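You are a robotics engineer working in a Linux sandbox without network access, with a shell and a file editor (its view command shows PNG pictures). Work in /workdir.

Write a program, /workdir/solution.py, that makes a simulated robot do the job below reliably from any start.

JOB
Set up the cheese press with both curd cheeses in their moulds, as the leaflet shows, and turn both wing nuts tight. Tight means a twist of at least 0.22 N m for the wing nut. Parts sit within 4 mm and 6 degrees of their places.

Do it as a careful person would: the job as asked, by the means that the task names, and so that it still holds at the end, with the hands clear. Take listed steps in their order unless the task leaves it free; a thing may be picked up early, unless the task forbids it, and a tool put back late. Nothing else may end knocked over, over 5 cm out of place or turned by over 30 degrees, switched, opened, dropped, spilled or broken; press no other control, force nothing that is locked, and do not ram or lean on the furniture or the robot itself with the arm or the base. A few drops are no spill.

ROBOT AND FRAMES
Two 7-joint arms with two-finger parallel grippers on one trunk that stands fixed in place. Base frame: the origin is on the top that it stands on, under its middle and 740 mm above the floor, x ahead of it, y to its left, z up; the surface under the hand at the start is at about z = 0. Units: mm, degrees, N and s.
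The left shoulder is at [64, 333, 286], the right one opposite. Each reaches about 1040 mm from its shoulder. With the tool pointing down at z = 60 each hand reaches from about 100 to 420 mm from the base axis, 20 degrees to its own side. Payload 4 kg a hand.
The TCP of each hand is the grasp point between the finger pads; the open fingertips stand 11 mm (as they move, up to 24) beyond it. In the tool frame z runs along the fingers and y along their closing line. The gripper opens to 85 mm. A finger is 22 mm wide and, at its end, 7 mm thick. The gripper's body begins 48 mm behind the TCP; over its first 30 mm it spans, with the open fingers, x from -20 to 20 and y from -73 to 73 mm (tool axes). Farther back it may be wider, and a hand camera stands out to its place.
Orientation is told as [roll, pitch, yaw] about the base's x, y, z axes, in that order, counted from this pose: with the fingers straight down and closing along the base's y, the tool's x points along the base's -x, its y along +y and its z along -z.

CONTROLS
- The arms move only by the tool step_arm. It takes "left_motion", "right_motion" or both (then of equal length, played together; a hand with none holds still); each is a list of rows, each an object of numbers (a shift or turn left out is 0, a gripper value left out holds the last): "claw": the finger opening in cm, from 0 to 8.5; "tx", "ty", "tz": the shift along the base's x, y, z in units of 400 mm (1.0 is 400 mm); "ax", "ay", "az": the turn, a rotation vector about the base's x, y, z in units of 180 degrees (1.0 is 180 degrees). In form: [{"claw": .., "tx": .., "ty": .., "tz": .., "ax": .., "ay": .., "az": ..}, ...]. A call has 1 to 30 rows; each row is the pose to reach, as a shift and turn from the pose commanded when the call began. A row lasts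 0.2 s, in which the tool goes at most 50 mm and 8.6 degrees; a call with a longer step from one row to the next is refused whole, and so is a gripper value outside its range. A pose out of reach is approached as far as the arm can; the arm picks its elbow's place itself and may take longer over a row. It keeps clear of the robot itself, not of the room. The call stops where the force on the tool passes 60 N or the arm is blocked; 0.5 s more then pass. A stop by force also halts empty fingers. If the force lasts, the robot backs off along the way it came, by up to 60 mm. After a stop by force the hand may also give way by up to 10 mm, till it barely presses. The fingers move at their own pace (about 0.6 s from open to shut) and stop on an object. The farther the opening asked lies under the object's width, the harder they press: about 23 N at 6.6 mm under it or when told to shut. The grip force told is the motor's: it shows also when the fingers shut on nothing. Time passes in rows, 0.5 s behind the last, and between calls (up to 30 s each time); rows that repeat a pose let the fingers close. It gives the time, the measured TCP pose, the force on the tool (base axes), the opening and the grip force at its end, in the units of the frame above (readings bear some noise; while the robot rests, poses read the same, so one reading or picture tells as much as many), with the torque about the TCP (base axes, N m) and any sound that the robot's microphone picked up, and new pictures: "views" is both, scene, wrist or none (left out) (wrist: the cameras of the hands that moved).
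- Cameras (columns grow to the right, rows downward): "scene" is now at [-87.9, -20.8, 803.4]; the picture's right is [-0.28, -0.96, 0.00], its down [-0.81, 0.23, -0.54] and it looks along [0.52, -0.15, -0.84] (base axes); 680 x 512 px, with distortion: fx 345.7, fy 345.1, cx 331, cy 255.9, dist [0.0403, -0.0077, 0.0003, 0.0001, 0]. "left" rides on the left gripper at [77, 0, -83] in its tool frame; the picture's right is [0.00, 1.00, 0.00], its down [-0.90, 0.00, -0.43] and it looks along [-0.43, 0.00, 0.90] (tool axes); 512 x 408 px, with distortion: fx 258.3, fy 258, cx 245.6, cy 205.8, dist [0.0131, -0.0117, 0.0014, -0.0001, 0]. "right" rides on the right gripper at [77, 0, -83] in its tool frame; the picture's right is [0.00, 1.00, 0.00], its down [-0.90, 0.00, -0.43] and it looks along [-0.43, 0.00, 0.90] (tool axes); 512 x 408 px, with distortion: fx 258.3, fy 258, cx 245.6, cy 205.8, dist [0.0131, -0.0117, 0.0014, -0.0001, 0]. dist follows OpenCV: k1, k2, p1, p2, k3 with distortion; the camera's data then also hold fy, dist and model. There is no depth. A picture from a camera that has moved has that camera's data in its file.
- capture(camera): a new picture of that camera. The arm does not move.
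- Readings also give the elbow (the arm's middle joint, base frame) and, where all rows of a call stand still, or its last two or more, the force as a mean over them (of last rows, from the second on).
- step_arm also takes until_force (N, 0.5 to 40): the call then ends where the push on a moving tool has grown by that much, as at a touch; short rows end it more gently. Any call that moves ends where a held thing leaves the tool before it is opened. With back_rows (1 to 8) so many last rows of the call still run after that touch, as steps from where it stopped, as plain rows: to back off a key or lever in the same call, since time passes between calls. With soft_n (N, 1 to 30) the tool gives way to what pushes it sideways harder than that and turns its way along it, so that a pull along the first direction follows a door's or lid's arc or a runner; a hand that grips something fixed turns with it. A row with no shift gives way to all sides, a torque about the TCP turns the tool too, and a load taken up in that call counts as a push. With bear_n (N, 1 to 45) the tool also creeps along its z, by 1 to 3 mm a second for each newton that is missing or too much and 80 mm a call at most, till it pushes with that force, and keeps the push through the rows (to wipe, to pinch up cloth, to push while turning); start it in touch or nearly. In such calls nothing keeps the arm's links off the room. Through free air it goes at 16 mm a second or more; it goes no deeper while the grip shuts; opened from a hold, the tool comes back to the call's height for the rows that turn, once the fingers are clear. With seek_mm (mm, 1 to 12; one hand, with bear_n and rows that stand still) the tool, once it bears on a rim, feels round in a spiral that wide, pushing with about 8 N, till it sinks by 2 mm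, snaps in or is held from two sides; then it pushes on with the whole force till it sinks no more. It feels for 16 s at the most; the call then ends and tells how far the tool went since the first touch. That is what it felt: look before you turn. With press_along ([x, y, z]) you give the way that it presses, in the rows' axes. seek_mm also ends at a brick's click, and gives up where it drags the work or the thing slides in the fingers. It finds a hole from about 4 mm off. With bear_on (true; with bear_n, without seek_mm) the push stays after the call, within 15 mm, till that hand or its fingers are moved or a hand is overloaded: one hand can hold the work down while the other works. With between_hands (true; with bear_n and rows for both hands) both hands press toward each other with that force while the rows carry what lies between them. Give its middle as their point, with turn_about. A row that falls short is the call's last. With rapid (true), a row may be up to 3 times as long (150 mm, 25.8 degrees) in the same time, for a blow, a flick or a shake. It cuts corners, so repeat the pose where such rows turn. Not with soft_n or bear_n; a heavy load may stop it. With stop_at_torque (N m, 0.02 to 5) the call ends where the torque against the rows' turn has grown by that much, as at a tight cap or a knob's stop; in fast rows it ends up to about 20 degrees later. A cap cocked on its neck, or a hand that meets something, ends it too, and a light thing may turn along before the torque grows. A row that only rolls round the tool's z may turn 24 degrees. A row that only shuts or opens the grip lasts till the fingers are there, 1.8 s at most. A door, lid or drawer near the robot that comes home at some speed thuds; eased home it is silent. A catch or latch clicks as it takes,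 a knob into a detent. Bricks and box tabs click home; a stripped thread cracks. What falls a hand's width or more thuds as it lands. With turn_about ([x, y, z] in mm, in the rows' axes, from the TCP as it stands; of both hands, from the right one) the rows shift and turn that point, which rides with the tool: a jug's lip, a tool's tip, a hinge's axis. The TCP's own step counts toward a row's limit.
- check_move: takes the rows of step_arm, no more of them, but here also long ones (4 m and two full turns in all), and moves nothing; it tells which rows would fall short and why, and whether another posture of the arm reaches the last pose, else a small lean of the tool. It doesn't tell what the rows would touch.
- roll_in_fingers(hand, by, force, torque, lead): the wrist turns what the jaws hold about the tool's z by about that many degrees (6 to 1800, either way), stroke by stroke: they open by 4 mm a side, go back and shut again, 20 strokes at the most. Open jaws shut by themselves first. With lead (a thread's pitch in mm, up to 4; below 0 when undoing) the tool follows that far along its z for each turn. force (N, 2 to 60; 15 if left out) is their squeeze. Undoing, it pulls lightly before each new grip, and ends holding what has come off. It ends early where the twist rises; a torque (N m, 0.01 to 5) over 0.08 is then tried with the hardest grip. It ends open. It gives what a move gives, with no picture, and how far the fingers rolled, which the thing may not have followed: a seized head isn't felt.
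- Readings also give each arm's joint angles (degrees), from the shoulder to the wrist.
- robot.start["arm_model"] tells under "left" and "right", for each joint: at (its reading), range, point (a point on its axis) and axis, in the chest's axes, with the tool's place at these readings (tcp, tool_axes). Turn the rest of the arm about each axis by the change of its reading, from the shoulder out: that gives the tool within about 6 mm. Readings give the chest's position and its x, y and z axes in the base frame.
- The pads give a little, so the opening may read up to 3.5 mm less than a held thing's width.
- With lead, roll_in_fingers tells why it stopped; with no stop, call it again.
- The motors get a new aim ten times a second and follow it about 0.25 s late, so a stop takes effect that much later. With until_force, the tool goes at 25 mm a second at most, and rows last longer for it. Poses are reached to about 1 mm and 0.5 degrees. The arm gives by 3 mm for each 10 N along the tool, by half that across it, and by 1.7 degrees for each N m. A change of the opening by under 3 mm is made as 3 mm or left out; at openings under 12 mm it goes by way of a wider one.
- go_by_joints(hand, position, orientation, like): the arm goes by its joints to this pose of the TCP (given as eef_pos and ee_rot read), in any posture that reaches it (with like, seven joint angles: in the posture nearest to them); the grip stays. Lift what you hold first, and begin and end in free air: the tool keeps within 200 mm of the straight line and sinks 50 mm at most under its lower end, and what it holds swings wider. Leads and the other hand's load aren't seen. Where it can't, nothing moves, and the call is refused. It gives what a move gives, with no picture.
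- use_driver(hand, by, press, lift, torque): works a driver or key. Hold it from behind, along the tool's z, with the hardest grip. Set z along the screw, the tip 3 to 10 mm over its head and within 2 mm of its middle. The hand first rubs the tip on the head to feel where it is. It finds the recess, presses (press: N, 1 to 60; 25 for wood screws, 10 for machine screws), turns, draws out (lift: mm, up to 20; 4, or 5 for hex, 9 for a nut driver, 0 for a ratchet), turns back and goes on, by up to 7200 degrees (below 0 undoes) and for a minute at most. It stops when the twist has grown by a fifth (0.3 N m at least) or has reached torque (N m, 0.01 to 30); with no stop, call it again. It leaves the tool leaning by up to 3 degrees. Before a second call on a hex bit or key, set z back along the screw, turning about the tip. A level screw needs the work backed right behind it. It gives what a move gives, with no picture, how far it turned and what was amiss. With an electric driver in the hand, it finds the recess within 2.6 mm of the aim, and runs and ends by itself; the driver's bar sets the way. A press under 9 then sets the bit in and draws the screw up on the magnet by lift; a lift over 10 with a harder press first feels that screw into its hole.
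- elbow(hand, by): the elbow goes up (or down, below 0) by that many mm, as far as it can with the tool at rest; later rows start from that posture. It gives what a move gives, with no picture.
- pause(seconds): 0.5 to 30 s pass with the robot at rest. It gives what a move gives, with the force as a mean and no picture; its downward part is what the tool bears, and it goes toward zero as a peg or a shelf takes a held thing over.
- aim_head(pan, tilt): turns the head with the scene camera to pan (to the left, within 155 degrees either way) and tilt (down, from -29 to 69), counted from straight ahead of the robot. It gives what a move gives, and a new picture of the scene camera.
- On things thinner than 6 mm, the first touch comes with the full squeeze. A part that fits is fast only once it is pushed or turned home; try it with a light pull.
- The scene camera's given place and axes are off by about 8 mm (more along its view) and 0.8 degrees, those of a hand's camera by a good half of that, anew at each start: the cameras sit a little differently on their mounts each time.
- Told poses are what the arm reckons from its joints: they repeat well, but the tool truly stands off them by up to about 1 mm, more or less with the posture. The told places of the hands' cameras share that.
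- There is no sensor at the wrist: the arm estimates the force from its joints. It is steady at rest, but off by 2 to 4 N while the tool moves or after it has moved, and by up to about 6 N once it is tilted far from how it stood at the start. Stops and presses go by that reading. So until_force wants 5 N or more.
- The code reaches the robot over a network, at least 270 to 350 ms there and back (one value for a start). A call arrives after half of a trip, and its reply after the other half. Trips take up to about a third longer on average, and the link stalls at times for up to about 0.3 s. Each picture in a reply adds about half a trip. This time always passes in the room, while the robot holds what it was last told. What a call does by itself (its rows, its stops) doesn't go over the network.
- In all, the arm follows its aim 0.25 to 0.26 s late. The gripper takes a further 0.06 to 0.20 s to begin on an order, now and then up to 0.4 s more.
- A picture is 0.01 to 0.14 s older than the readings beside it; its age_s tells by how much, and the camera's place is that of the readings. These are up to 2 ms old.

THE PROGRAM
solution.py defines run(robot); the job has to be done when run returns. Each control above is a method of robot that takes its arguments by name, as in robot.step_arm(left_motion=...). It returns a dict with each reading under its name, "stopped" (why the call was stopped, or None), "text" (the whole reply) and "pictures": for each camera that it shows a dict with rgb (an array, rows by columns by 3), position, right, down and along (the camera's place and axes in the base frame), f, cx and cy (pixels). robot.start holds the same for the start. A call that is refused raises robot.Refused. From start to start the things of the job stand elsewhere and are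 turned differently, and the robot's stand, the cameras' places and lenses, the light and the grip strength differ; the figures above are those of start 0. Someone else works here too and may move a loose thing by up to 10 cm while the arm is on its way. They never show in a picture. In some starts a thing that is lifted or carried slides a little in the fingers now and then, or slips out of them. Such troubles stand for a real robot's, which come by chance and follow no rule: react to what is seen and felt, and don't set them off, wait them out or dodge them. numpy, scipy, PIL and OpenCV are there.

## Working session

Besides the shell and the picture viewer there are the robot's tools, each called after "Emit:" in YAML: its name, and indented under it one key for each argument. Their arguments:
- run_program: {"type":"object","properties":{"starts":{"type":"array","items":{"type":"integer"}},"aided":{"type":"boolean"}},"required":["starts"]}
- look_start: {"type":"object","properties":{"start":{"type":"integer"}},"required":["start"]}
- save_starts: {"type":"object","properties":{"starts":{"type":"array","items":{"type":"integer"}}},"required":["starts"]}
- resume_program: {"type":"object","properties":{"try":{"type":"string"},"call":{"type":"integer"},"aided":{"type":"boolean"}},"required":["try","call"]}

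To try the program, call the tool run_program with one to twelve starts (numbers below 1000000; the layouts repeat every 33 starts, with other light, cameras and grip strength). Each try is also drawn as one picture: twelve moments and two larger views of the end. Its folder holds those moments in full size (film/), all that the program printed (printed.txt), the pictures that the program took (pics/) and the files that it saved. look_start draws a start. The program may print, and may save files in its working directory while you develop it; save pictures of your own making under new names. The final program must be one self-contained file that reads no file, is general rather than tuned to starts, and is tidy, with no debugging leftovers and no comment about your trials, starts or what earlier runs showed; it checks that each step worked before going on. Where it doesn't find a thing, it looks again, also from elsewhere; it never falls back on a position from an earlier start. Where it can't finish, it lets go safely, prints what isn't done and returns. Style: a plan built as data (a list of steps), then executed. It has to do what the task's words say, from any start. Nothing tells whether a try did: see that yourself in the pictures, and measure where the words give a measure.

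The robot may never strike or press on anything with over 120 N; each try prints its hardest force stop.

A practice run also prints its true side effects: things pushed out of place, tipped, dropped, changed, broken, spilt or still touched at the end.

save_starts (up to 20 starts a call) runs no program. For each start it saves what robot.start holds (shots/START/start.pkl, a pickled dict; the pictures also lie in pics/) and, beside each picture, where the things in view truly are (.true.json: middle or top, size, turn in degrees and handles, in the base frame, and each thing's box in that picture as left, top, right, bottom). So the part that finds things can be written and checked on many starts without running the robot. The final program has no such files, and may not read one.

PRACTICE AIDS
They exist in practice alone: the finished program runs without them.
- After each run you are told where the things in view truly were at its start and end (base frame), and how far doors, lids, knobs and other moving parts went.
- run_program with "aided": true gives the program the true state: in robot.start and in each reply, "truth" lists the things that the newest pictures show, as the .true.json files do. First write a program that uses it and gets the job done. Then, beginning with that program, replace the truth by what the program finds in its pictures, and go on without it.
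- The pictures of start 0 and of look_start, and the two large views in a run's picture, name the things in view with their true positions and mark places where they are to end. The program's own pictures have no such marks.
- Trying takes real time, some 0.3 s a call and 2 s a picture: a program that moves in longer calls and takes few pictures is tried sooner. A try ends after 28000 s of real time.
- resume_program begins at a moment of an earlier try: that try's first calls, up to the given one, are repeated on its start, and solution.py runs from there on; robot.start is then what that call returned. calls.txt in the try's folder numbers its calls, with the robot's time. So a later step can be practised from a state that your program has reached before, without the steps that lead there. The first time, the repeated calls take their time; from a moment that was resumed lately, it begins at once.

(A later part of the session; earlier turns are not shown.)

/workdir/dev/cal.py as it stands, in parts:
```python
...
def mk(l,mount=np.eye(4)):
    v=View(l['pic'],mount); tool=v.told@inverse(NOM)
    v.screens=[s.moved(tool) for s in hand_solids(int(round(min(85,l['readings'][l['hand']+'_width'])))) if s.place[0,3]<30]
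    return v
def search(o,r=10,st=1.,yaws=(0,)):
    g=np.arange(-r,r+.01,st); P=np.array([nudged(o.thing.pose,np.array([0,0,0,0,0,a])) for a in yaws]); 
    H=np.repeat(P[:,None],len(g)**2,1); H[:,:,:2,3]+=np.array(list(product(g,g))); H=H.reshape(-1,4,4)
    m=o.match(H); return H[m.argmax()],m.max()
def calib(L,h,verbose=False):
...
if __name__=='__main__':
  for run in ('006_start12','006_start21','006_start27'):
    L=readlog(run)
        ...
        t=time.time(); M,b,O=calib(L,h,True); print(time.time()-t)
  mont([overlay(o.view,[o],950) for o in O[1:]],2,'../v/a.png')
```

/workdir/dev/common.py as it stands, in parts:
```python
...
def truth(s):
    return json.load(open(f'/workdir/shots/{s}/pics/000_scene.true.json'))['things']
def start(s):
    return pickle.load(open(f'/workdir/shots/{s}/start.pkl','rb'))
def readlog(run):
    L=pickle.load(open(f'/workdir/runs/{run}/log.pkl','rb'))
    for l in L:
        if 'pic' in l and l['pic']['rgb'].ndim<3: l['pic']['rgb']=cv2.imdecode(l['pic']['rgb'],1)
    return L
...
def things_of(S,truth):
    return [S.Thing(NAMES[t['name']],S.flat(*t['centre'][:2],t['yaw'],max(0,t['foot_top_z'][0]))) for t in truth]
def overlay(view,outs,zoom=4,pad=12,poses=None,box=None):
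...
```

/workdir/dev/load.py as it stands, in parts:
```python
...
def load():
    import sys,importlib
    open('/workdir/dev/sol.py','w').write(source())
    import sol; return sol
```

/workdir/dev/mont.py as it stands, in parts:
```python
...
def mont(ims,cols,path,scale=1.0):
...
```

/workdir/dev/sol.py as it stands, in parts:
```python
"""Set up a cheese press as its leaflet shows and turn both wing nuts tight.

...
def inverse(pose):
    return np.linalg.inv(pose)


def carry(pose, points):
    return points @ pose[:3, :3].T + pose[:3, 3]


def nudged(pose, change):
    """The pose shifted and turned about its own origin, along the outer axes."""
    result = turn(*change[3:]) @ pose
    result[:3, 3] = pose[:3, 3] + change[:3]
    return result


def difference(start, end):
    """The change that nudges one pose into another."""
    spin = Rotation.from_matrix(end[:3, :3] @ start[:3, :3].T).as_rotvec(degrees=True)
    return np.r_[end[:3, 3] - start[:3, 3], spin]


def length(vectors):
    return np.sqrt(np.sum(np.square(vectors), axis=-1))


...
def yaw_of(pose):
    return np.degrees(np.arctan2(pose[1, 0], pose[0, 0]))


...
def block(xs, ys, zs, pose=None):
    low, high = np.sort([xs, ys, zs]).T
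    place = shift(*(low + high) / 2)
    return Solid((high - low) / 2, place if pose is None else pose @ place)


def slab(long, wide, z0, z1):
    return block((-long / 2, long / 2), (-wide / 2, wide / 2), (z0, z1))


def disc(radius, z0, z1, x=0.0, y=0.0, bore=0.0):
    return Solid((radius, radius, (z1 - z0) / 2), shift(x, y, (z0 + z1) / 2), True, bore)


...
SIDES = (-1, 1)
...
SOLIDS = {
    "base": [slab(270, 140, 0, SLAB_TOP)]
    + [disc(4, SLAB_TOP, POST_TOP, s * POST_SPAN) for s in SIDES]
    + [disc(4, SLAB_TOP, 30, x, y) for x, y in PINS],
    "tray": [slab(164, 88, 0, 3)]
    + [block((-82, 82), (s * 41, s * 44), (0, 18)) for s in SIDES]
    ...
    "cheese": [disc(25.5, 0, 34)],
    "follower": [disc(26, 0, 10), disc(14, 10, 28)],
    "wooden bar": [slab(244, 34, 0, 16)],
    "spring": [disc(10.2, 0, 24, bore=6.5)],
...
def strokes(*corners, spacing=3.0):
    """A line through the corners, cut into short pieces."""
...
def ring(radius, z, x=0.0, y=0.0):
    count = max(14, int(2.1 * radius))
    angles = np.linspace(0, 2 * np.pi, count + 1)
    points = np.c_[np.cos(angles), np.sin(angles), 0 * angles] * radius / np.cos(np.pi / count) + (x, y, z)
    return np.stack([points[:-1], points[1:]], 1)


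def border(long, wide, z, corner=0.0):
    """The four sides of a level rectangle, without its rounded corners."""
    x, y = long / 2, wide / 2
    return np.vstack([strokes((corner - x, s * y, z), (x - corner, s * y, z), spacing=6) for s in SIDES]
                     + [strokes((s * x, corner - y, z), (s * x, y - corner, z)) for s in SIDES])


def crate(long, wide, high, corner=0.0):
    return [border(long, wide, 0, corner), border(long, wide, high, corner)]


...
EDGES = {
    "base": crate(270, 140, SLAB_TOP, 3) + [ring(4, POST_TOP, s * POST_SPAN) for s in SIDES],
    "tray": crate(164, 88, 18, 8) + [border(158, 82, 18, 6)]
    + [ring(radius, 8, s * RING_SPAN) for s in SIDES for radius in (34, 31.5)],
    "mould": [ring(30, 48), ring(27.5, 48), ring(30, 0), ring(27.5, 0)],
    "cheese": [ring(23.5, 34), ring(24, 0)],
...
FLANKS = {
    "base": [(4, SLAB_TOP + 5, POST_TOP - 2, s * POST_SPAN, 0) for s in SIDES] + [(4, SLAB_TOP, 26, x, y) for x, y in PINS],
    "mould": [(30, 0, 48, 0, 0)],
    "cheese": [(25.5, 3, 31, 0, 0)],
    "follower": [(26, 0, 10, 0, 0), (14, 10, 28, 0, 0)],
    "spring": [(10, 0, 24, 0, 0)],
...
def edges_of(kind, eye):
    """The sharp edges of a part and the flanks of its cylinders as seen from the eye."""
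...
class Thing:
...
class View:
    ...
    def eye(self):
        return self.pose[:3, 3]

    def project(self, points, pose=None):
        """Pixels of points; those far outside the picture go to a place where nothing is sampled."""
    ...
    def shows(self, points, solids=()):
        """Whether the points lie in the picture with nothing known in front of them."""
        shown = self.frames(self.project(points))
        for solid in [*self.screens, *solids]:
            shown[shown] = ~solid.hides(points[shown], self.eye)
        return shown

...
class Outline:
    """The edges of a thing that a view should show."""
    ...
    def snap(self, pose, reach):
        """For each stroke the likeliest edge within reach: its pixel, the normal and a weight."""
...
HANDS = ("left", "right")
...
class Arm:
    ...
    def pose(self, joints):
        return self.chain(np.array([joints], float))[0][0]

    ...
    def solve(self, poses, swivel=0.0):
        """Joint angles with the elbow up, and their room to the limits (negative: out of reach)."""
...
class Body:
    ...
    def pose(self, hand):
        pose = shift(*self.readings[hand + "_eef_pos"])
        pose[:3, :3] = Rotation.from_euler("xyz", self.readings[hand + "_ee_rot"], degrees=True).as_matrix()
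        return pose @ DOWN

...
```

View /workdir/v/a.png

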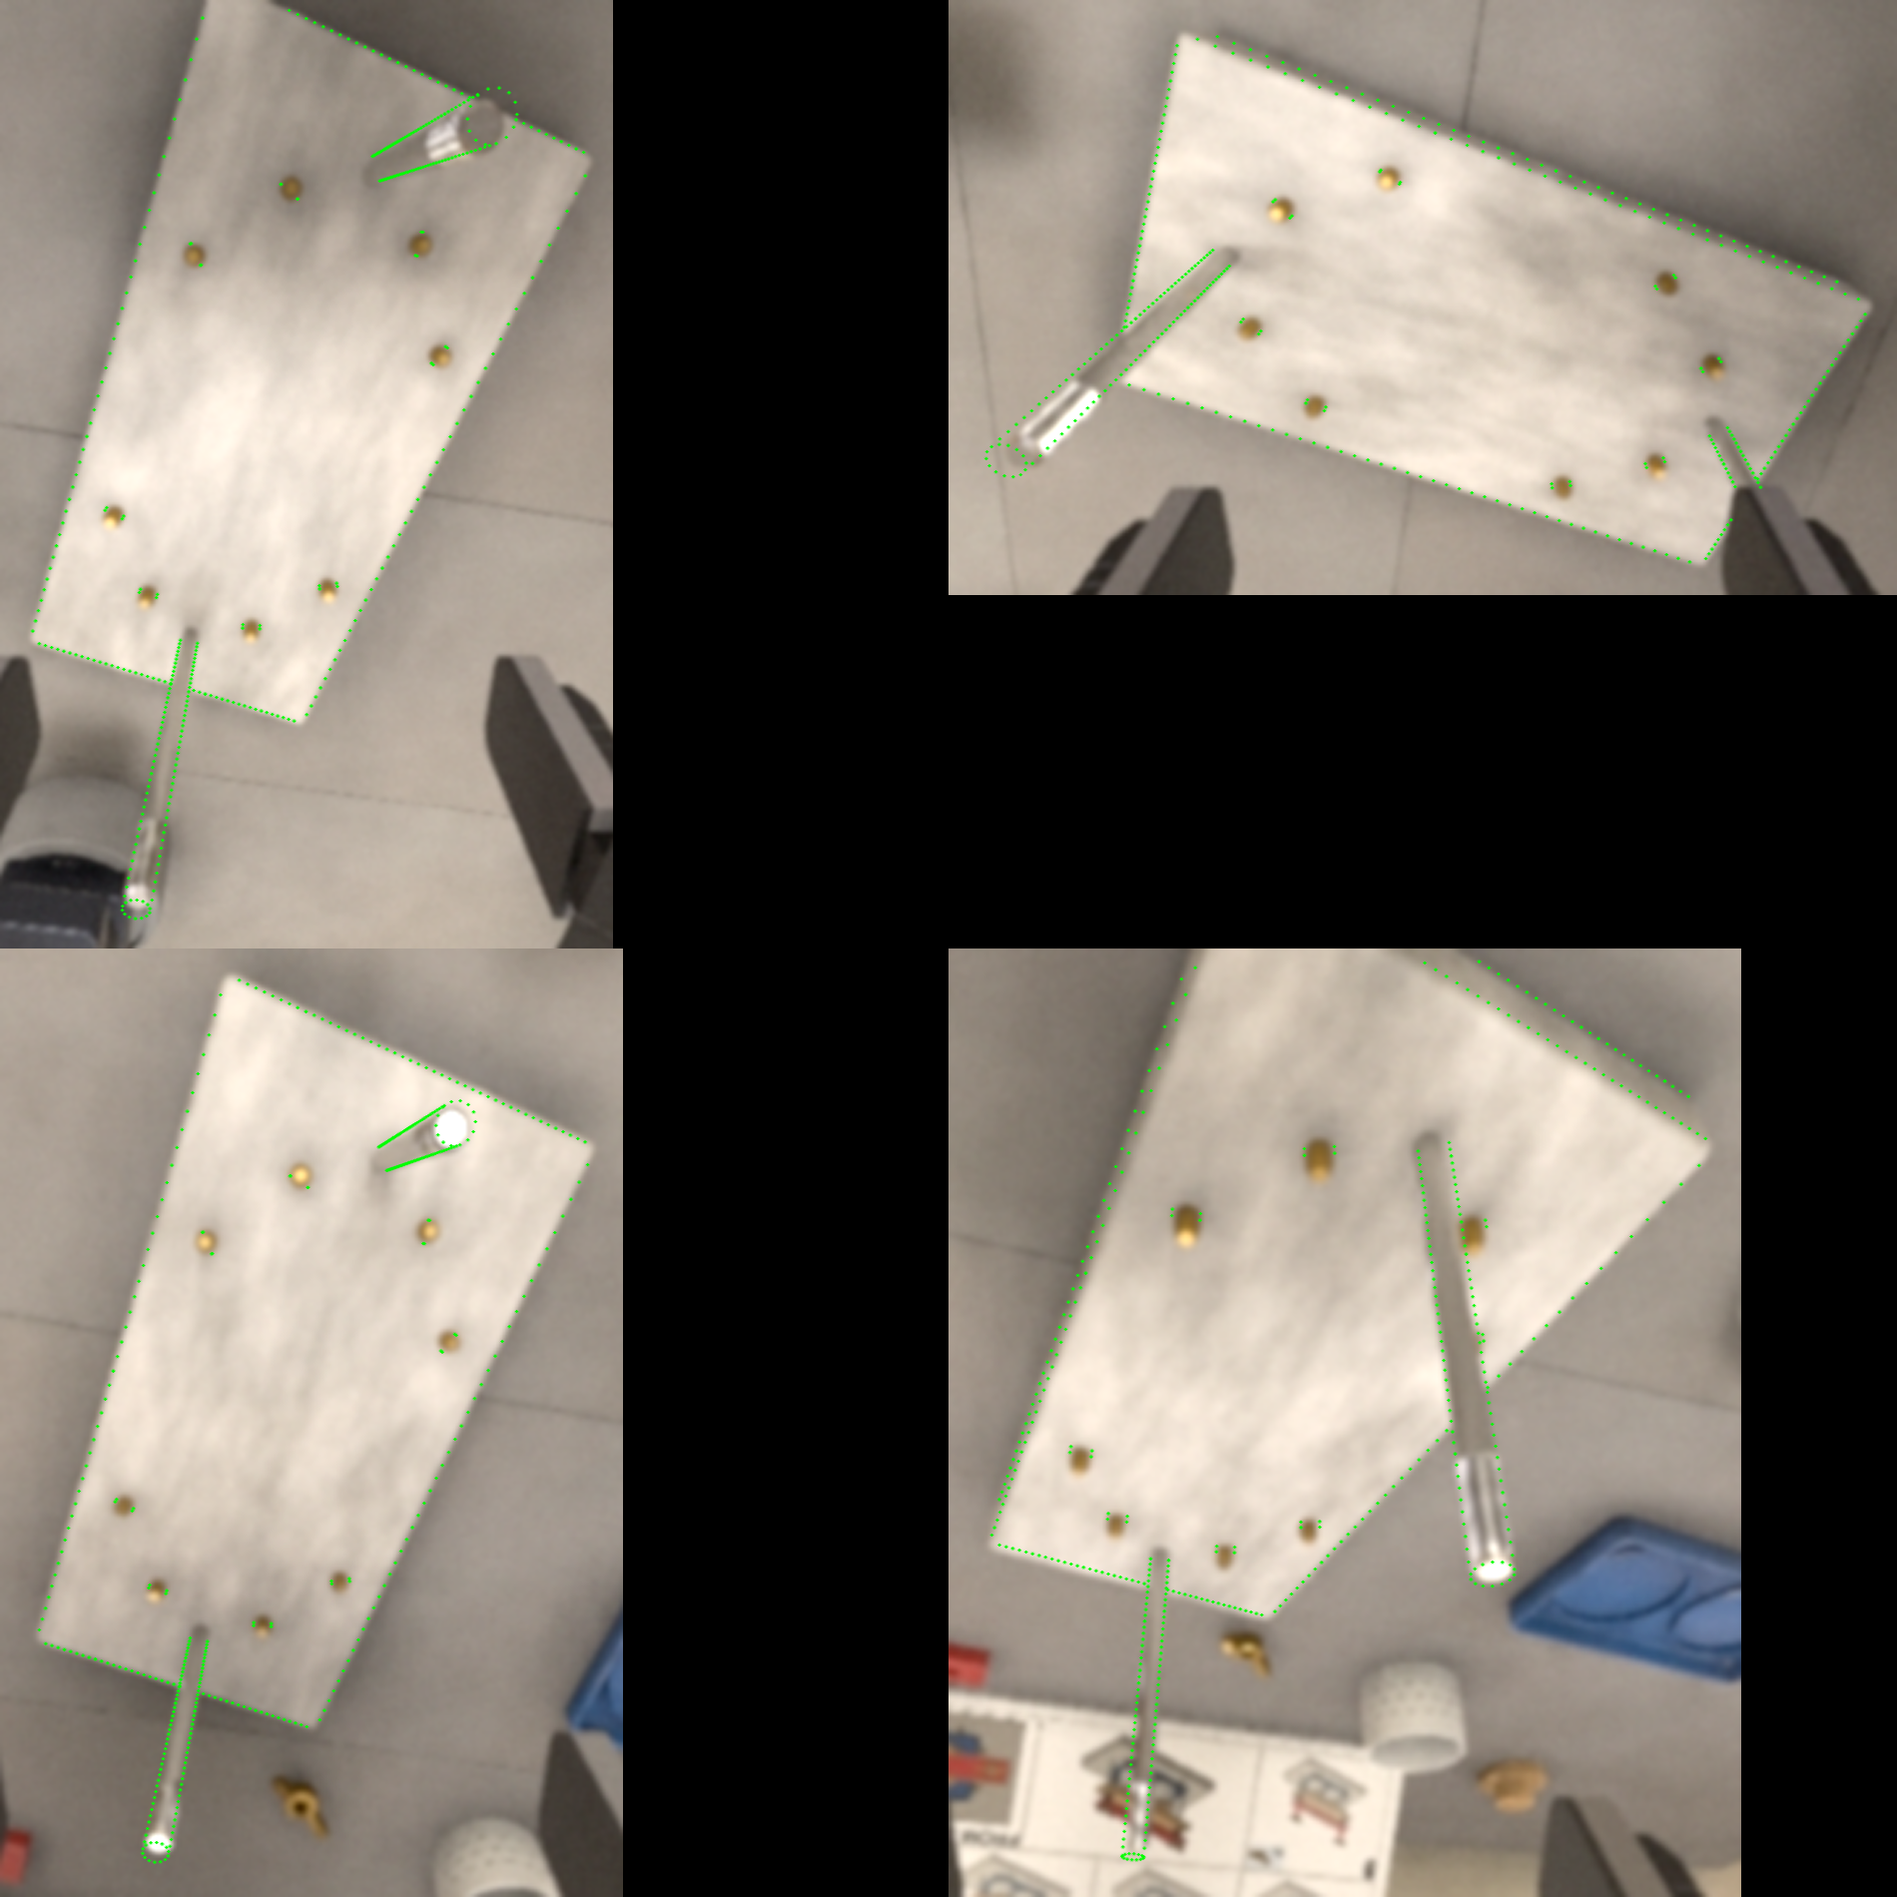

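```bash
cd /workdir/dev; cat > dims.py <<'E'
from cal import *
import sys
D=dict(
 base=dict(L=270,W=140,H=20,span=102,top=160.5,rt=3.7,r=4,r2=4,zt=135,px=88,py=25,qx=55,qy=50,pr=3.6,pt=31,prt=2.3),
 tray=dict(L=164,W=88,H=18,Lb=164,Wb=88,w=3,span=40,ro=34,ri=31.5,zr=8),
 mould=dict(ro=30,ri=27.5,H=48,rb=30,rib=27.5,rf=30),
 cheese=dict(rt=23.5,rb=24,H=34,r=25.5),
 follower=dict(r=26,h=10,rk=14,H=28,rb=26),
 spring=dict(ro=10.2,ri=7.5,H=24,r=10),
 **{'wooden bar':dict(L=244,W=34,H=16,span=102,r=5,Wb=34),'red bar':dict(L=244,W=28,H=12,span=102,r=5,Wb=28),'wing nut':dict(r=9,h=10,ri=3.4,t=2.5,x1=19,z1=18,z0=10,x2=23,z2=15)})
def model(k,d):
    g=type('g',(),d)
    if k=='base':
        P=[(a*x,b*y) for x,y in ((g.px,g.py),(g.qx,g.qy)) for a in SIDES for b in SIDES]
        return crate(g.L,g.W,g.H,3)+[ring(g.rt,g.top,s*g.span) for s in SIDES]+[ring(g.prt,g.pt,x,y) for x,y in P],[(g.r,24,130,s*g.span,0) for s in SIDES]+[(g.r2,140,158,s*g.span,0) for s in SIDES]+[(g.pr,21,26.5,x,y) for x,y in P]
    if k=='tray': return [border(g.L,g.W,g.H,8),border(g.Lb,g.Wb,0,8),border(g.L-2*g.w,g.W-2*g.w,g.H,8)]+[ring(r,g.zr,s*g.span) for s in SIDES for r in (g.ro,g.ri)],[]
    if k=='mould': return [ring(g.ro,g.H),ring(g.ri,g.H),ring(g.rb,0),ring(g.rib,0)],[(g.rf,0,47,0,0)]
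    if k=='cheese': return [ring(g.rt,g.H),ring(g.rb,0)],[(g.r,3,31,0,0)]
    if k=='follower': return [ring(g.rb,0),ring(g.r,g.h),ring(g.rk,g.H)],[(g.r,0,9,0,0),(g.rk,11,27,0,0)]
    if k=='spring': return [ring(g.ro,g.H),ring(g.ri,g.H)],[(g.r,0,23,0,0)]
    if 'bar' in k: return [border(g.L,g.W,g.H,2),border(g.L,g.Wb,0,2)]+[ring(g.r,g.H,s*g.span) for s in SIDES],[]
    if k=='wing nut': return [ring(g.r,g.h),ring(g.ri,g.h),ring(g.r,0)]+[strokes((9*s,g.t*t,g.z0),(g.x1*s,g.t*t,g.z1),(g.x2*s,g.t*t,g.z2)) for s in SIDES for t in SIDES],[(g.r,0,9,0,0)]
def setm(k,d): EDGES[k],FLANKS[k]=model(k,d)
for k in D: setm(k,D[k])
SOLIDS['base']=[slab(268,138,0,19)]+[disc(3.5,20,159,s*102) for s in SIDES]
SOLIDS['cheese']=[disc(23,0,33),disc(25,3,30)]
SOLIDS['tray']=[slab(160,84,0,2)]+[block((-80,80),(s*41.8,s*42.8),(0,17)) for s in SIDES]+[block((s*79.8,s*80.8),(-42,42),(0,17)) for s in SIDES]
SOLIDS['follower']=[disc(25,0,8),disc(13,8,27)]
SOLIDS['wooden bar']=[slab(242,33,0,15)]; SOLIDS['red bar']=[slab(242,27,0,11)]
SOLIDS['mould']=[disc(29.5,0,47,bore=28.3)]; SOLIDS['wing nut']=[disc(8.5,0,9)]
obs=[]; P={}
for run in ('006_start12','006_start21','006_start27'):
    L=readlog(run)
    for h in HANDS:
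        M,b,O=calib(L,h); P[run,h]=M; P[run,h,'f']=0.
        for l in L:
            if l['hand']!=h: continue
            v=mk(l,M); v.f0=v.focal.copy(); T=things_of(S,l['truth'])
            for t,tt in zip(T,l['truth']):
                if t.kind not in D or length(t.pose[:3,3]-v.eye)>(450 if t.kind=='base' else 260) or tt['tilt']>0: continue
                if (t.kind=='base')!=(l['tag']=='base'): continue
                key=(run,h,t.kind,*tt['centre'][:2]); o=Outline(v,t,[x for x in T if x is not t])
                if len(o.points)<25: continue
                p,m=search(o,2,.5)
                if m<0.3: continue
                P.setdefault(key,b if t.kind=='base' else p); obs.append((v,run,h,t.kind,key,[x for x in T if x is not t]))
print(len(obs))
FREE_F=len(sys.argv)>1
for it,reach in enumerate((3,3,2,2,1.5,1.5,1.5,1.5)):
    idx={}; rows=[]
    def ix(k,n): return [idx.setdefault((k,i),len(idx)) for i in range(n)]
    for v,run,h,k,key,others in obs:
        v.pose=v.told@P[run,h]; v.focal=v.f0*(1+P[run,h,'f']/100); t=Thing(k,P[key]); eye=carry(inverse(t.pose),v.eye); setm(k,D[k]); e0=edges_of(k,eye)
        vis=v.shows(carry(t.pose,e0.mean(1)),[s for x in (t,*others) for s in x.solids]); o=Outline(v,t,others)
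        px,n,w=o.snap(t.pose,reach)
        f=lambda pts=o.points,cam=v.pose,pose=t.pose:np.sum((v.project(pts,inverse(cam)@pose)-px)*n,1)
        r=f(); J=[]; I=[]
        for i in range(6): J.append((f(cam=v.told@nudged(P[run,h],np.eye(6)[i]*.01))-r)/.01)
        I+=ix((run,h),6)
        for i in (0,1,5): J.append((f(pose=nudged(t.pose,np.eye(6)[i]*.01))-r)/.01)
        I+=ix(key,3)
        v.focal=v.focal*1.0001; J.append((f()-r)/.01*FREE_F); v.focal=v.focal/1.0001; I+=ix((run,h,'f'),1)
        for name in D[k]:
            for dl in (1e-3,-1e-3):
                setm(k,dict(D[k],**{name:D[k][name]+dl})); e=edges_of(k,eye)
                if e.shape==e0.shape: break
            J.append((f(pts=e.mean(1)[vis])-r)/dl); I+=ix((k,name),1)
        setm(k,D[k]); rows.append((np.array(J).T,r,w**2/(1+(r/(.3*reach))**2)**2,I))
    A=np.eye(len(idx))*.05; g=np.zeros(len(idx))
    for J,r,w,I in rows: A[np.ix_(I,I)]+=J.T*w@J; g[I]+=J.T*w@r
    x=-np.linalg.solve(A,g); sd=np.sqrt(np.diag(np.linalg.inv(A)))*.6
    for key in P:
        if len(key)==2: P[key]=nudged(P[key],x[ix(key,6)])
        elif len(key)==3: P[key]+=x[ix(key,1)[0]]
        else: a,b,c=x[ix(key,3)]; P[key]=nudged(P[key],np.array([a,b,0,0,0,c]))
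    for k in D:
        for name in D[k]: D[k][name]+=x[ix((k,name),1)[0]]
for k in D: print(k,' '.join(f'{n}={v:.2f}({sd[ix((k,n),1)[0]]:.2f})' for n,v in D[k].items()))
for key in P:
    if len(key)==2: print(key,difference(np.eye(4),P[key]).round(2),round(P[(*key,'f')],2))
for k in D: setm(k,D[k])
ims=[]
for k in D:
    c=[(length(P[key][:3,3]-v.eye),i) for i,(v,run,h,kk,key,_) in enumerate(obs) if kk==k]; c.sort()
    for _,i in c[:6:3]:
        v,run,h,kk,key,oth=obs[i]; ims.append(overlay(v,[Outline(v,Thing(k,P[key]),oth)],390))
mont(ims,5,'../v/a.png')
pickle.dump(P,open('P.pkl','wb'))
E
python3 dims.py f | tail -7; python3 dims.py
```

```text
wing nut r=8.59(0.03) h=10.74(0.06) ri=3.94(0.03) t=2.23(0.03) x1=18.14(0.21) z1=17.42(0.13) z0=11.65(0.15) x2=22.92(2.37) z2=14.90(1.27)
('006_start12', 'left') [ 0.42 -0.83  0.54 -0.12 -0.35 -0.12] 0.01
('006_start12', 'right') [ 1.78 -1.42 11.65 -0.32  0.36  0.21] -0.13
('006_start21', 'left') [ 0.24 -2.02 11.9  -0.43 -0.13 -0.04] -0.19
('006_start21', 'right') [ 0.77  3.61 -4.83  0.09  0.02 -0.11] -0.6
('006_start27', 'left') [ 1.12 -0.29  6.93  0.19 -0.35 -0.16] -0.09
('006_start27', 'right') [ 2.13 -0.51 -9.65 -0.18  0.15 -0.02] -0.05
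185
base L=269.24(0.08) W=139.00(0.04) H=22.23(0.07) span=102.12(0.03) top=160.43(0.07) rt=3.03(0.03) r=3.90(0.02) r2=3.89(0.03) zt=135.00(2.68) px=87.57(0.07) py=25.00(0.07) qx=55.05(0.07) qy=49.55(0.07) pr=3.63(0.05) pt=33.25(0.15) prt=1.74(0.04)
tray L=163.17(0.07) W=87.22(0.06) H=17.63(0.05) Lb=163.93(0.10) Wb=86.61(0.12) w=2.31(0.03) span=39.95(0.02) ro=34.03(0.02) ri=31.28(0.02) zr=8.56(0.04)
mould ro=29.99(0.02) ri=27.82(0.02) H=47.90(0.04) rb=29.66(0.04) rib=27.96(0.09) rf=30.20(0.03)
cheese rt=23.14(0.03) rb=24.66(0.07) H=33.73(0.06) r=25.55(0.05)
follower r=25.73(0.03) h=10.69(0.06) rk=13.85(0.04) H=28.29(0.10) rb=25.37(0.05)
spring ro=9.70(0.04) ri=7.61(0.05) H=23.88(0.14) r=9.81(2.68)
wooden bar L=243.89(0.12) W=34.00(0.03) H=15.53(0.05) span=102.17(0.06) r=4.82(0.03) Wb=33.82(0.09)
red bar L=244.09(0.12) W=27.90(0.03) H=11.34(0.05) span=102.14(0.04) r=4.88(0.03) Wb=28.61(0.08)
wing nut r=8.58(0.03) h=10.73(0.06) ri=3.95(0.03) t=2.22(0.03) x1=18.12(0.20) z1=17.38(0.13) z0=11.61(0.15) x2=22.91(2.37) z2=14.88(1.27)
('006_start12', 'left') [ 0.43 -0.85  0.63 -0.12 -0.35 -0.12] 0.0
('006_start12', 'right') [ 1.75 -1.41 11.45 -0.32  0.37  0.2 ] 0.0
('006_start21', 'left') [ 0.27 -2.02 11.65 -0.42 -0.14 -0.04] 0.0
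('006_start21', 'right') [ 0.7   3.57 -6.1   0.08  0.04 -0.16] 0.0
('006_start27', 'left') [ 1.13 -0.3   6.86  0.19 -0.36 -0.16] 0.0
('006_start27', 'right') [ 2.13 -0.52 -9.7  -0.18  0.15 -0.02] 0.0Traceback (most recent call last):
  File "/workdir/dev/dims.py", line 86, in <module>
    v,run,h,kk,key,oth=obs[i]; ims.append(overlay(v,[Outline(v,Thing(k,P[key]),oth)],390))
                                          ~~~~~~~^^^^^^^^^^^^^^^^^^^^^^^^^^^^^^^^^^^^^^^^
  File "/workdir/dev/common.py", line 18, in overlay
    lo=np.maximum(al.min(0)-pad,0).astype(int); hi=np.minimum(al.max(0)+pad,view.rgb.shape[1::-1]).astype(int)
                  ~~~~~~^^^
    return umr_minimum(a, axis, None, out, keepdims, initial, where)
ValueError: zero-size array to reduction operation minimum which has no identity
```

View /workdir/v/a.png

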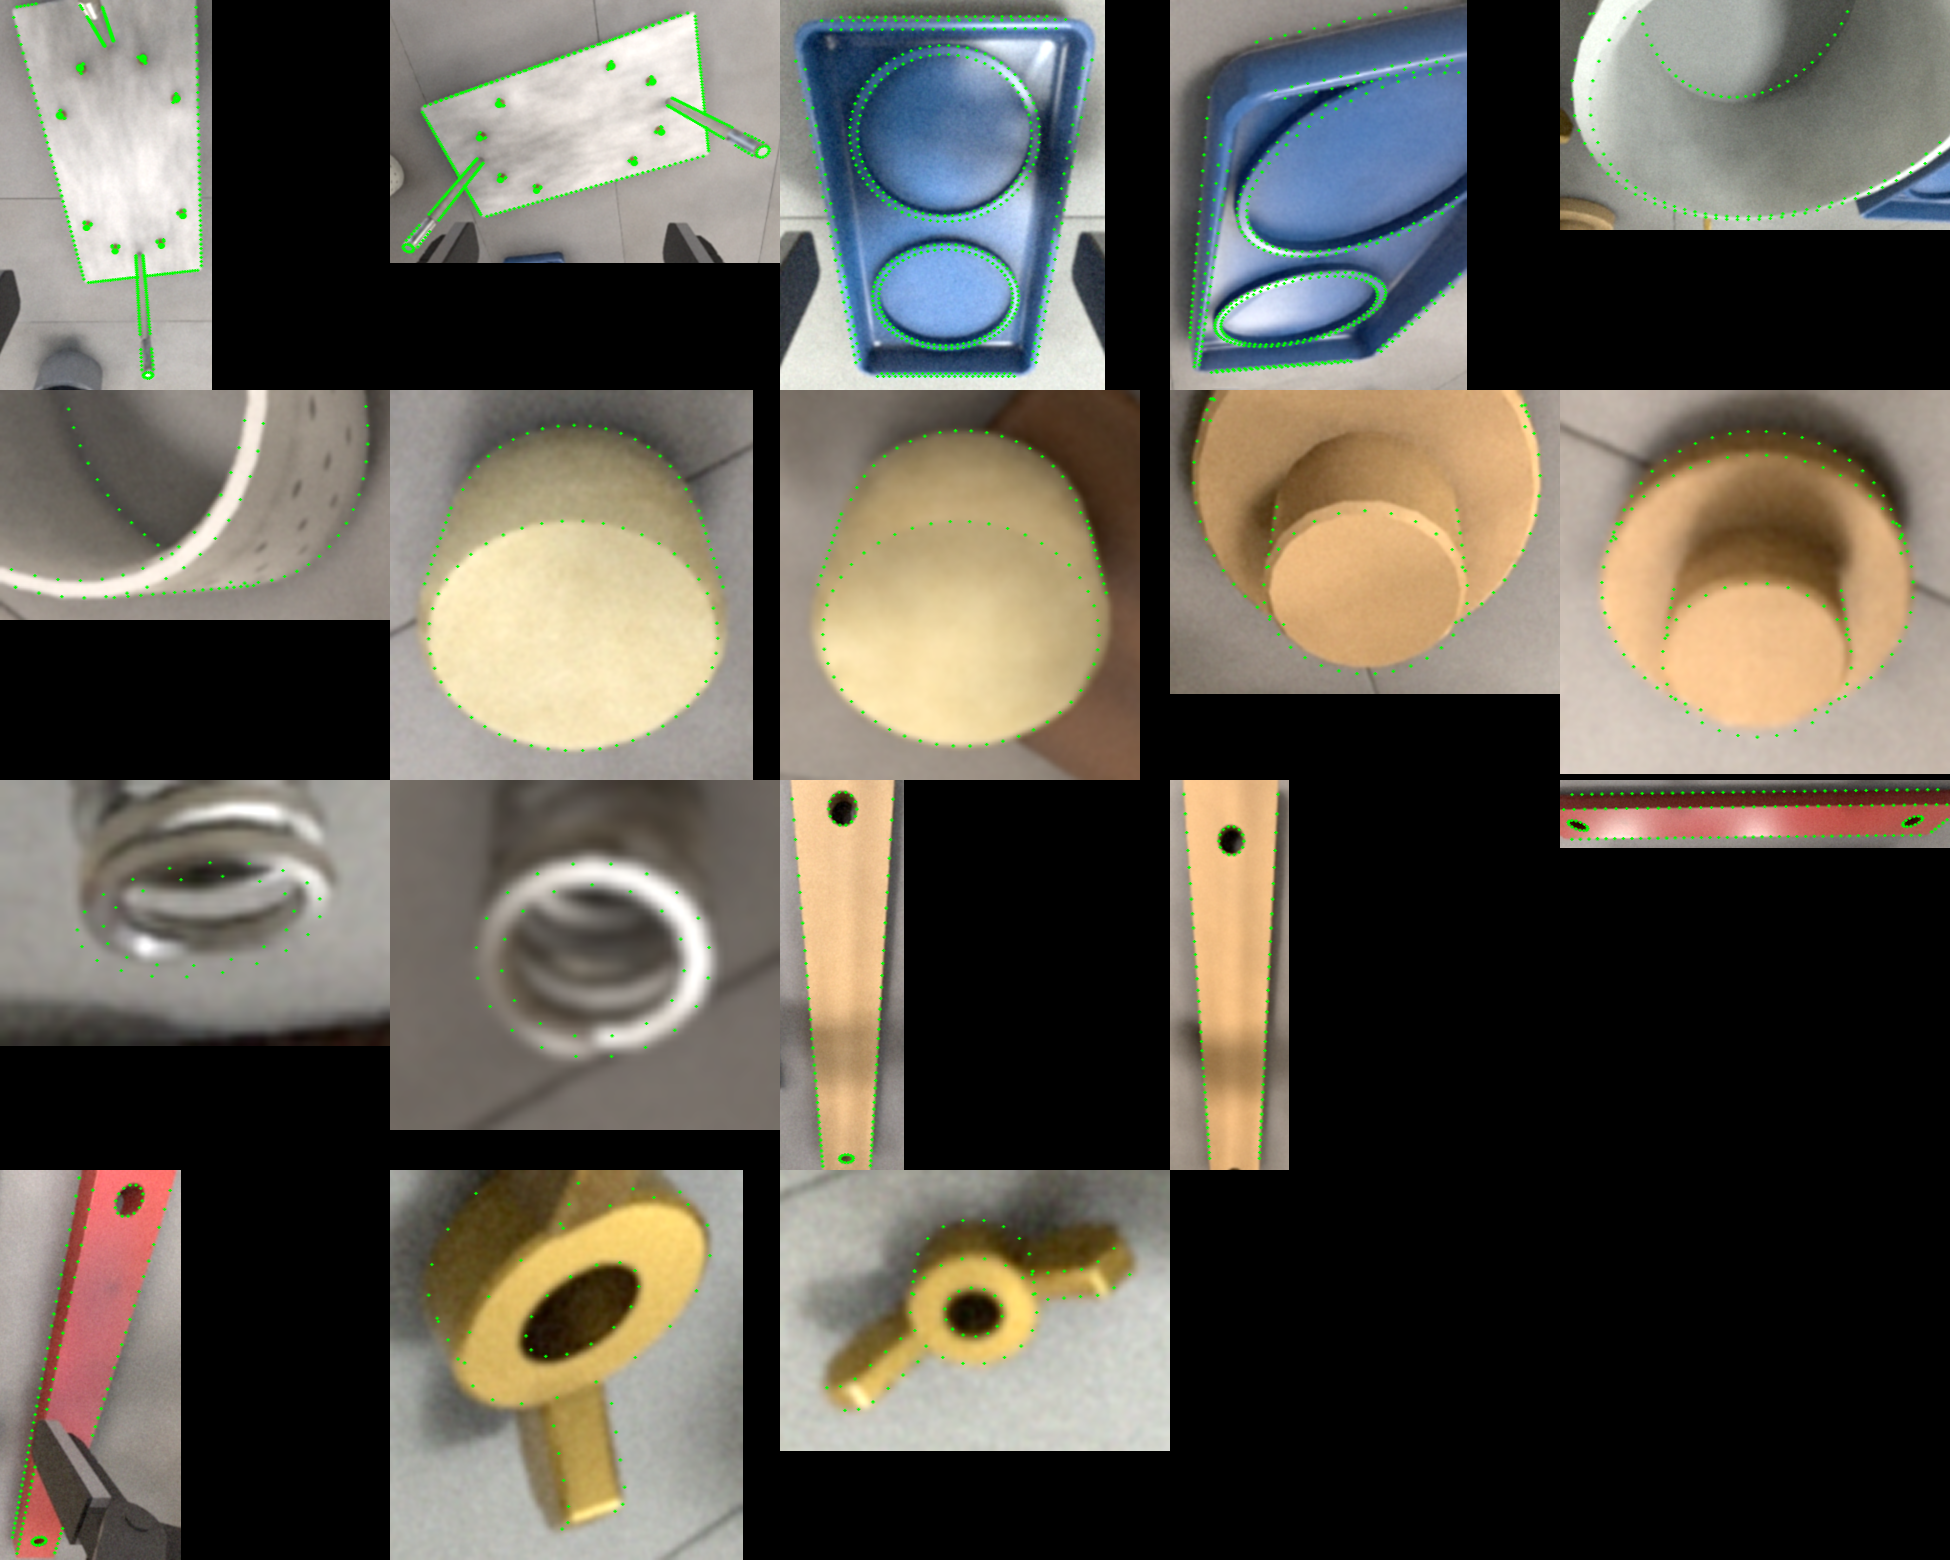

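```bash
cd /workdir; ls runs; cat dev/servo.py; cat runs/007*/printed.txt | cut -c1-170 | head -90
```

```text
003_start0
004_start1
005_start12
006_start12
006_start21
006_start27
007_start12

def run(robot):
    B=Body(robot); h='right'
    N=shift(77,0,-83); N[:3,:3]=[[0,-.9027,-.4304],[1,0,0],[0,-.4304,.9027]]
    np.set_printoptions(precision=2,suppress=True,linewidth=150)
    def cam():
        p=robot.capture(camera=h)['pictures'][h]; C=shift(*p['position']); C[:3,:3]=np.array([p['right'],p['down'],p['along']]).T
        return C@inverse(N)
    A=B.arms[h]
    B.swing(h,A.solve(np.array([flat(491,-627,90,120)@DOWN]))[0][0])
    p0=cam(); tot=np.zeros(6)
    for d in [[.2,.1,0,0,0,.1]]*6+[[4.2,4.1,0,0,0,2.1],[-4,-4,0,0,0,-2]]*4+[[0]*6]:
        B.play(h,[B.row(np.array(d,float))]); tot+=d; print('servo',tot,difference(p0,cam()),difference(p0,B.pose(h)))
    for k in range(5):
        tgt=flat(491+.3*k,-627+.2*k,90+.15*k,120)@DOWN
        B.swing(h,A.solve(tgt[None])[0][0]); print('gbj',difference(tgt,cam()),B.readings['time'])
    B.glide(h,flat(491,-627,90,38)@DOWN)
    for w in (56,52,49,46,43):
        B.set_fingers(h,w,3); print('cheese',w,B.readings[h+'_width'],B.readings[h+'_grasp_force'])
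        if B.readings[h+'_grasp_force']>3: break
    B.glide(h,flat(491,-627,90,60)@DOWN); print(B.readings[h+'_width'],B.readings[h+'_grasp_force'],B.force(h)); r=robot.capture(camera=h); print([t for t in r['truth'] if 'curd cheese' in t['name']])
    B.glide(h,flat(491,-627,90,38.5)@DOWN); B.set_fingers(h,85)
    B.glide(h,flat(491,-627,90,100)@DOWN,flat(380,-600,90,40)@DOWN)
    for w in (85,50,20,0):
        B.set_fingers(h,w,3); B.glide(h,flat(380,-600,90,tip_reach(w)+5)@DOWN); f0=B.force(h)
        st=B.glide(h,flat(380,-600,90,tip_reach(w)-8)@DOWN,step=1.5,until_force=6)
        print('touch',w,B.opening(h),tip_reach(w),cam()[2,3],B.force(h)-f0,st)
        B.glide(h,flat(380,-600,90,40)@DOWN)
    print(B.readings['text'])
servo [0.2 0.1 0.  0.  0.  0.1] [ 0.01 -0.02  0.18 -0.01 -0.01  0.01] [-0.59 -0.01  0.46 -0.01 -0.05 -0.01]
servo [0.4 0.2 0.  0.  0.  0.2] [ 0.01 -0.02  0.18 -0.01 -0.01  0.01] [-0.59 -0.01  0.46 -0.01 -0.05 -0.01]
servo [0.6 0.3 0.  0.  0.  0.3] [ 0.01 -0.02  0.18 -0.01 -0.01  0.01] [-0.59 -0.01  0.46 -0.01 -0.05 -0.01]
servo [0.8 0.4 0.  0.  0.  0.4] [ 0.01 -0.02  0.18 -0.01 -0.01  0.01] [-0.59 -0.01  0.46 -0.01 -0.05 -0.01]
servo [1.  0.5 0.  0.  0.  0.5] [ 0.4   0.35  0.26 -0.03 -0.03  0.48] [-0.19  0.09  0.36 -0.01 -0.05  0.39]
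servo [1.2 0.6 0.  0.  0.  0.6] [ 0.43  0.34  0.35 -0.03 -0.03  0.47] [-0.19  0.19  0.56 -0.01 -0.05  0.39]
servo [5.4 4.7 0.  0.  0.  2.7] [ 5.11  4.97  0.56 -0.03 -0.03  2.43] [ 4.51  5.19  0.66 -0.   -0.05  2.39]
servo [1.4 0.7 0.  0.  0.  0.7] [ 1.27  1.32 -0.17 -0.05 -0.06  0.47] [ 0.71  1.19 -0.34 -0.01 -0.05  0.39]
servo [5.6 4.8 0.  0.  0.  2.8] [ 5.16  4.76 -0.35 -0.03 -0.03  2.46] [ 4.41  4.69 -0.24 -0.   -0.05  2.39]
servo [1.6 0.8 0.  0.  0.  0.8] [ 1.89  1.13 -0.45 -0.04 -0.06  0.97] [ 1.11  0.69 -0.04 -0.   -0.05  0.89]
servo [5.8 4.9 0.  0.  0.  2.9] [ 5.47  5.06 -0.37  0.25 -0.1   2.74] [ 5.11  4.99 -0.24  0.4  -0.24  2.69]
servo [1.8 0.9 0.  0.  0.  0.9] [ 1.04  0.9  -0.31  0.28 -0.11  0.91] [ 0.81  1.09 -0.14  0.3  -0.15  0.79]
servo [6. 5. 0. 0. 0. 3.] [ 5.98  5.42 -0.48  0.24 -0.13  3.06] [ 5.41  5.09 -0.04  0.2  -0.15  2.99]
servo [2. 1. 0. 0. 0. 1.] [ 1.66  1.54 -0.08  0.24 -0.13  0.7 ] [ 0.91  1.59 -0.24  0.3  -0.15  0.59]
servo [2. 1. 0. 0. 0. 1.] [ 1.71  1.54 -0.28  0.24 -0.12  0.72] [ 1.01  1.49 -0.24  0.3  -0.15  0.69]
gbj [ 0.95 -0.22 -0.73  0.06  0.01  0.11] 35.5
gbj [ 0.62 -0.42 -0.82  0.06  0.01 -0.03] 37.0
gbj [ 0.32 -0.62 -0.73  0.06  0.01 -0.19] 38.6
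gbj [ 0.93  0.18 -0.82  0.06  0.02  0.18] 40.1
gbj [ 0.64 -0.03 -0.73  0.05  0.02  0.02] 41.7
cheese 56 56.1 0.0
cheese 52 52.1 0.0
cheese 49 50.5 3.0
cheese 46 50.2 12.9
50.2 13.3 [ 1.1 -0.7 -0.7]
[{'name': 'curd cheese', 'centre': [705.0, -388.0, 17.0], 'size': [51.0, 51.0, 34.0], 'yaw': 66.0, 'tilt': 0, 'foot_top_z': [0.0, 34.0]}, {'name': 'curd cheese', 'centre'
touch 85 85.0 10.975817218102954 10.387807363869285 [ 0.1 -0.3  0.1] stopped in row 7 (right hand): the force on the tool changed by as much as was asked; the commanded p
touch 50 50.5 20.89918830557655 20.631744852036235 [-0.8  1.1  0.1] stopped in row 7 (right hand): the force on the tool changed by as much as was asked; the commanded po
touch 20 20.5 24.009845640906626 23.599999999999994 [-1.3  1.  -0.1] stopped in row 6 (right hand): the force on the tool changed by as much as was asked; the commanded p
touch 0 0.0 23.834166660557273 23.400000000000006 [-0.3 -0.5  0.9] stopped in row 7 (right hand): the force on the tool changed by as much as was asked; the commanded pos
time: 83.2
left_eef_pos: [450.8, 92.1, 250.5]
left_ee_rot: [-0.2, -0.1, 0.0]
left_ft_force: [-0.2, 0.1, -0.3]
left_moment: [-0.03, -0.07, 0.01]
left_width: 85.1
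left_grasp_force: 0.1
left_joint angles: [11.6, 25.9, -29.4, 87.4, 13.1, 70.0, 137.0]
left_elbow: [238.8, 300.1, 665.8]
right_eef_pos: [379.3, -599.7, 40.0]
right_ee_rot: [0.0, 0.0, 90.0]
right_ft_force: [1.5, -1.3, -1.0]
right_moment: [0.14, 0.19, -0.02]
right_width: 0.0
right_grasp_force: 29.4
right_joint angles: [-38.5, 37.5, 2.7, 111.7, -3.2, 30.9, -46.6]
right_elbow: [257.0, -493.9, 619.0]
right joints allow a turn about the tool's z of: [190.0, -290.0]
chest position: [0.2, -0.1, 285.8]
chest axes: [[1.0, 0.0, 0.0], [0.0, 1.0, 0.0], [0.0, 0.0, 1.0]]
head pan, tilt: [-10.7, 50.2]
```

```bash
cd /workdir/dev; python3 - <<'E'
from common import *; from load import load; S=load(); from sol import *
st=start(0); print(st['arm_model']['left']['range'],st['arm_model']['right']['range'])
for s in range(33):
    T=things_of(S,truth(s)); b=T[0] if T[0].kind=='base' else None; leaf=[t for t in T if t.kind=='leaflet'][0]
    d=[length(b.pose[:2,3]-(64,y)) for y in (333,-333)]
    w=[-carry(inverse(leaf.pose),np.array([64,y,0.]))[1]+150 for y in (333,-333)]
    far=[(t.kind,int(min(length(t.pose[:2,3]-(64,y)) for y in (333,-333)))) for t in T if min(length(t.pose[:2,3]-(64,y)) for y in (333,-333))>700 and t.kind not in('leaflet','board')]
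    print(s,len(T),'base',np.round(d),'wall',np.round(w),round(yaw_of(leaf.pose)),far)
E
```

```text
[[-175.0, 175.0], [-126.0, 126.0], [-175.0, 175.0], [2.0, 145.0], [-175.0, 175.0], [-117.0, 117.0], [-175.0, 175.0]] [[-175.0, 175.0], [-126.0, 126.0], [-175.0, 175.0], [2.0, 145.0], [-175.0, 175.0], [-117.0, 117.0], [-175.0, 175.0]]
0 16 base [616. 238.] wall [822. 833.] -89 [('wing nut', 708)]
1 16 base [546. 547.] wall [829. 817.] -91 []
2 16 base [301. 555.] wall [889. 435.] -133 [('follower', 806), ('follower', 772), ('wing nut', 700)]
3 16 base [334. 546.] wall [868. 397.] -135 [('mould', 715)]
4 15 base [500. 389.] wall [746. 699.] -94 []
5 16 base [329. 547.] wall [879. 408.] -135 [('wing nut', 766)]
6 16 base [425. 344.] wall [756. 791.] -87 []
7 16 base [457. 558.] wall [878. 416.] -134 [('mould', 808), ('wing nut', 725)]
8 16 base [560. 358.] wall [817. 828.] -89 []
9 15 base [474. 280.] wall [731. 719.] -91 []
10 15 base [550. 283.] wall [673. 685.] -89 []
11 16 base [327. 489.] wall [774. 303.] -135 []
12 16 base [505. 370.] wall [850. 827.] -92 []
13 16 base [554. 367.] wall [316. 811.] -42 [('red bar', 712)]
14 16 base [514. 356.] wall [428. 883.] -47 [('red bar', 764)]
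15 16 base [507. 390.] wall [825. 837.] -89 []
16 16 base [621. 487.] wall [168. 833.] -2 [('wooden bar', 862), ('red bar', 865), ('cheese', 770)]
17 16 base [583. 385.] wall [765. 741.] -92 []
18 16 base [528. 510.] wall [834. 753.] -97 []
19 16 base [440. 316.] wall [741. 730.] -91 []
20 16 base [538. 378.] wall [807. 830.] -88 []
21 16 base [563. 368.] wall [835. 835.] -90 []
22 14 base [594. 360.] wall [804. 758.] -94 []
23 16 base [443. 511.] wall [870. 416.] -133 [('follower', 767), ('wing nut', 729)]
24 16 base [303. 501.] wall [885. 431.] -133 [('follower', 710), ('wing nut', 735), ('wing nut', 805)]
25 16 base [580. 369.] wall [786. 705.] -97 []
26 16 base [381. 549.] wall [831. 369.] -134 [('mould', 759)]
27 16 base [447. 340.] wall [793. 758.] -93 []
28 16 base [546. 540.] wall [837. 814.] -92 []
29 16 base [330. 554.] wall [867. 342.] -142 [('follower', 702)]
30 16 base [444. 319.] wall [777. 754.] -92 []
31 16 base [381. 549.] wall [834. 339.] -138 []
32 16 base [589. 355.] wall [765. 765.] -90 []
```

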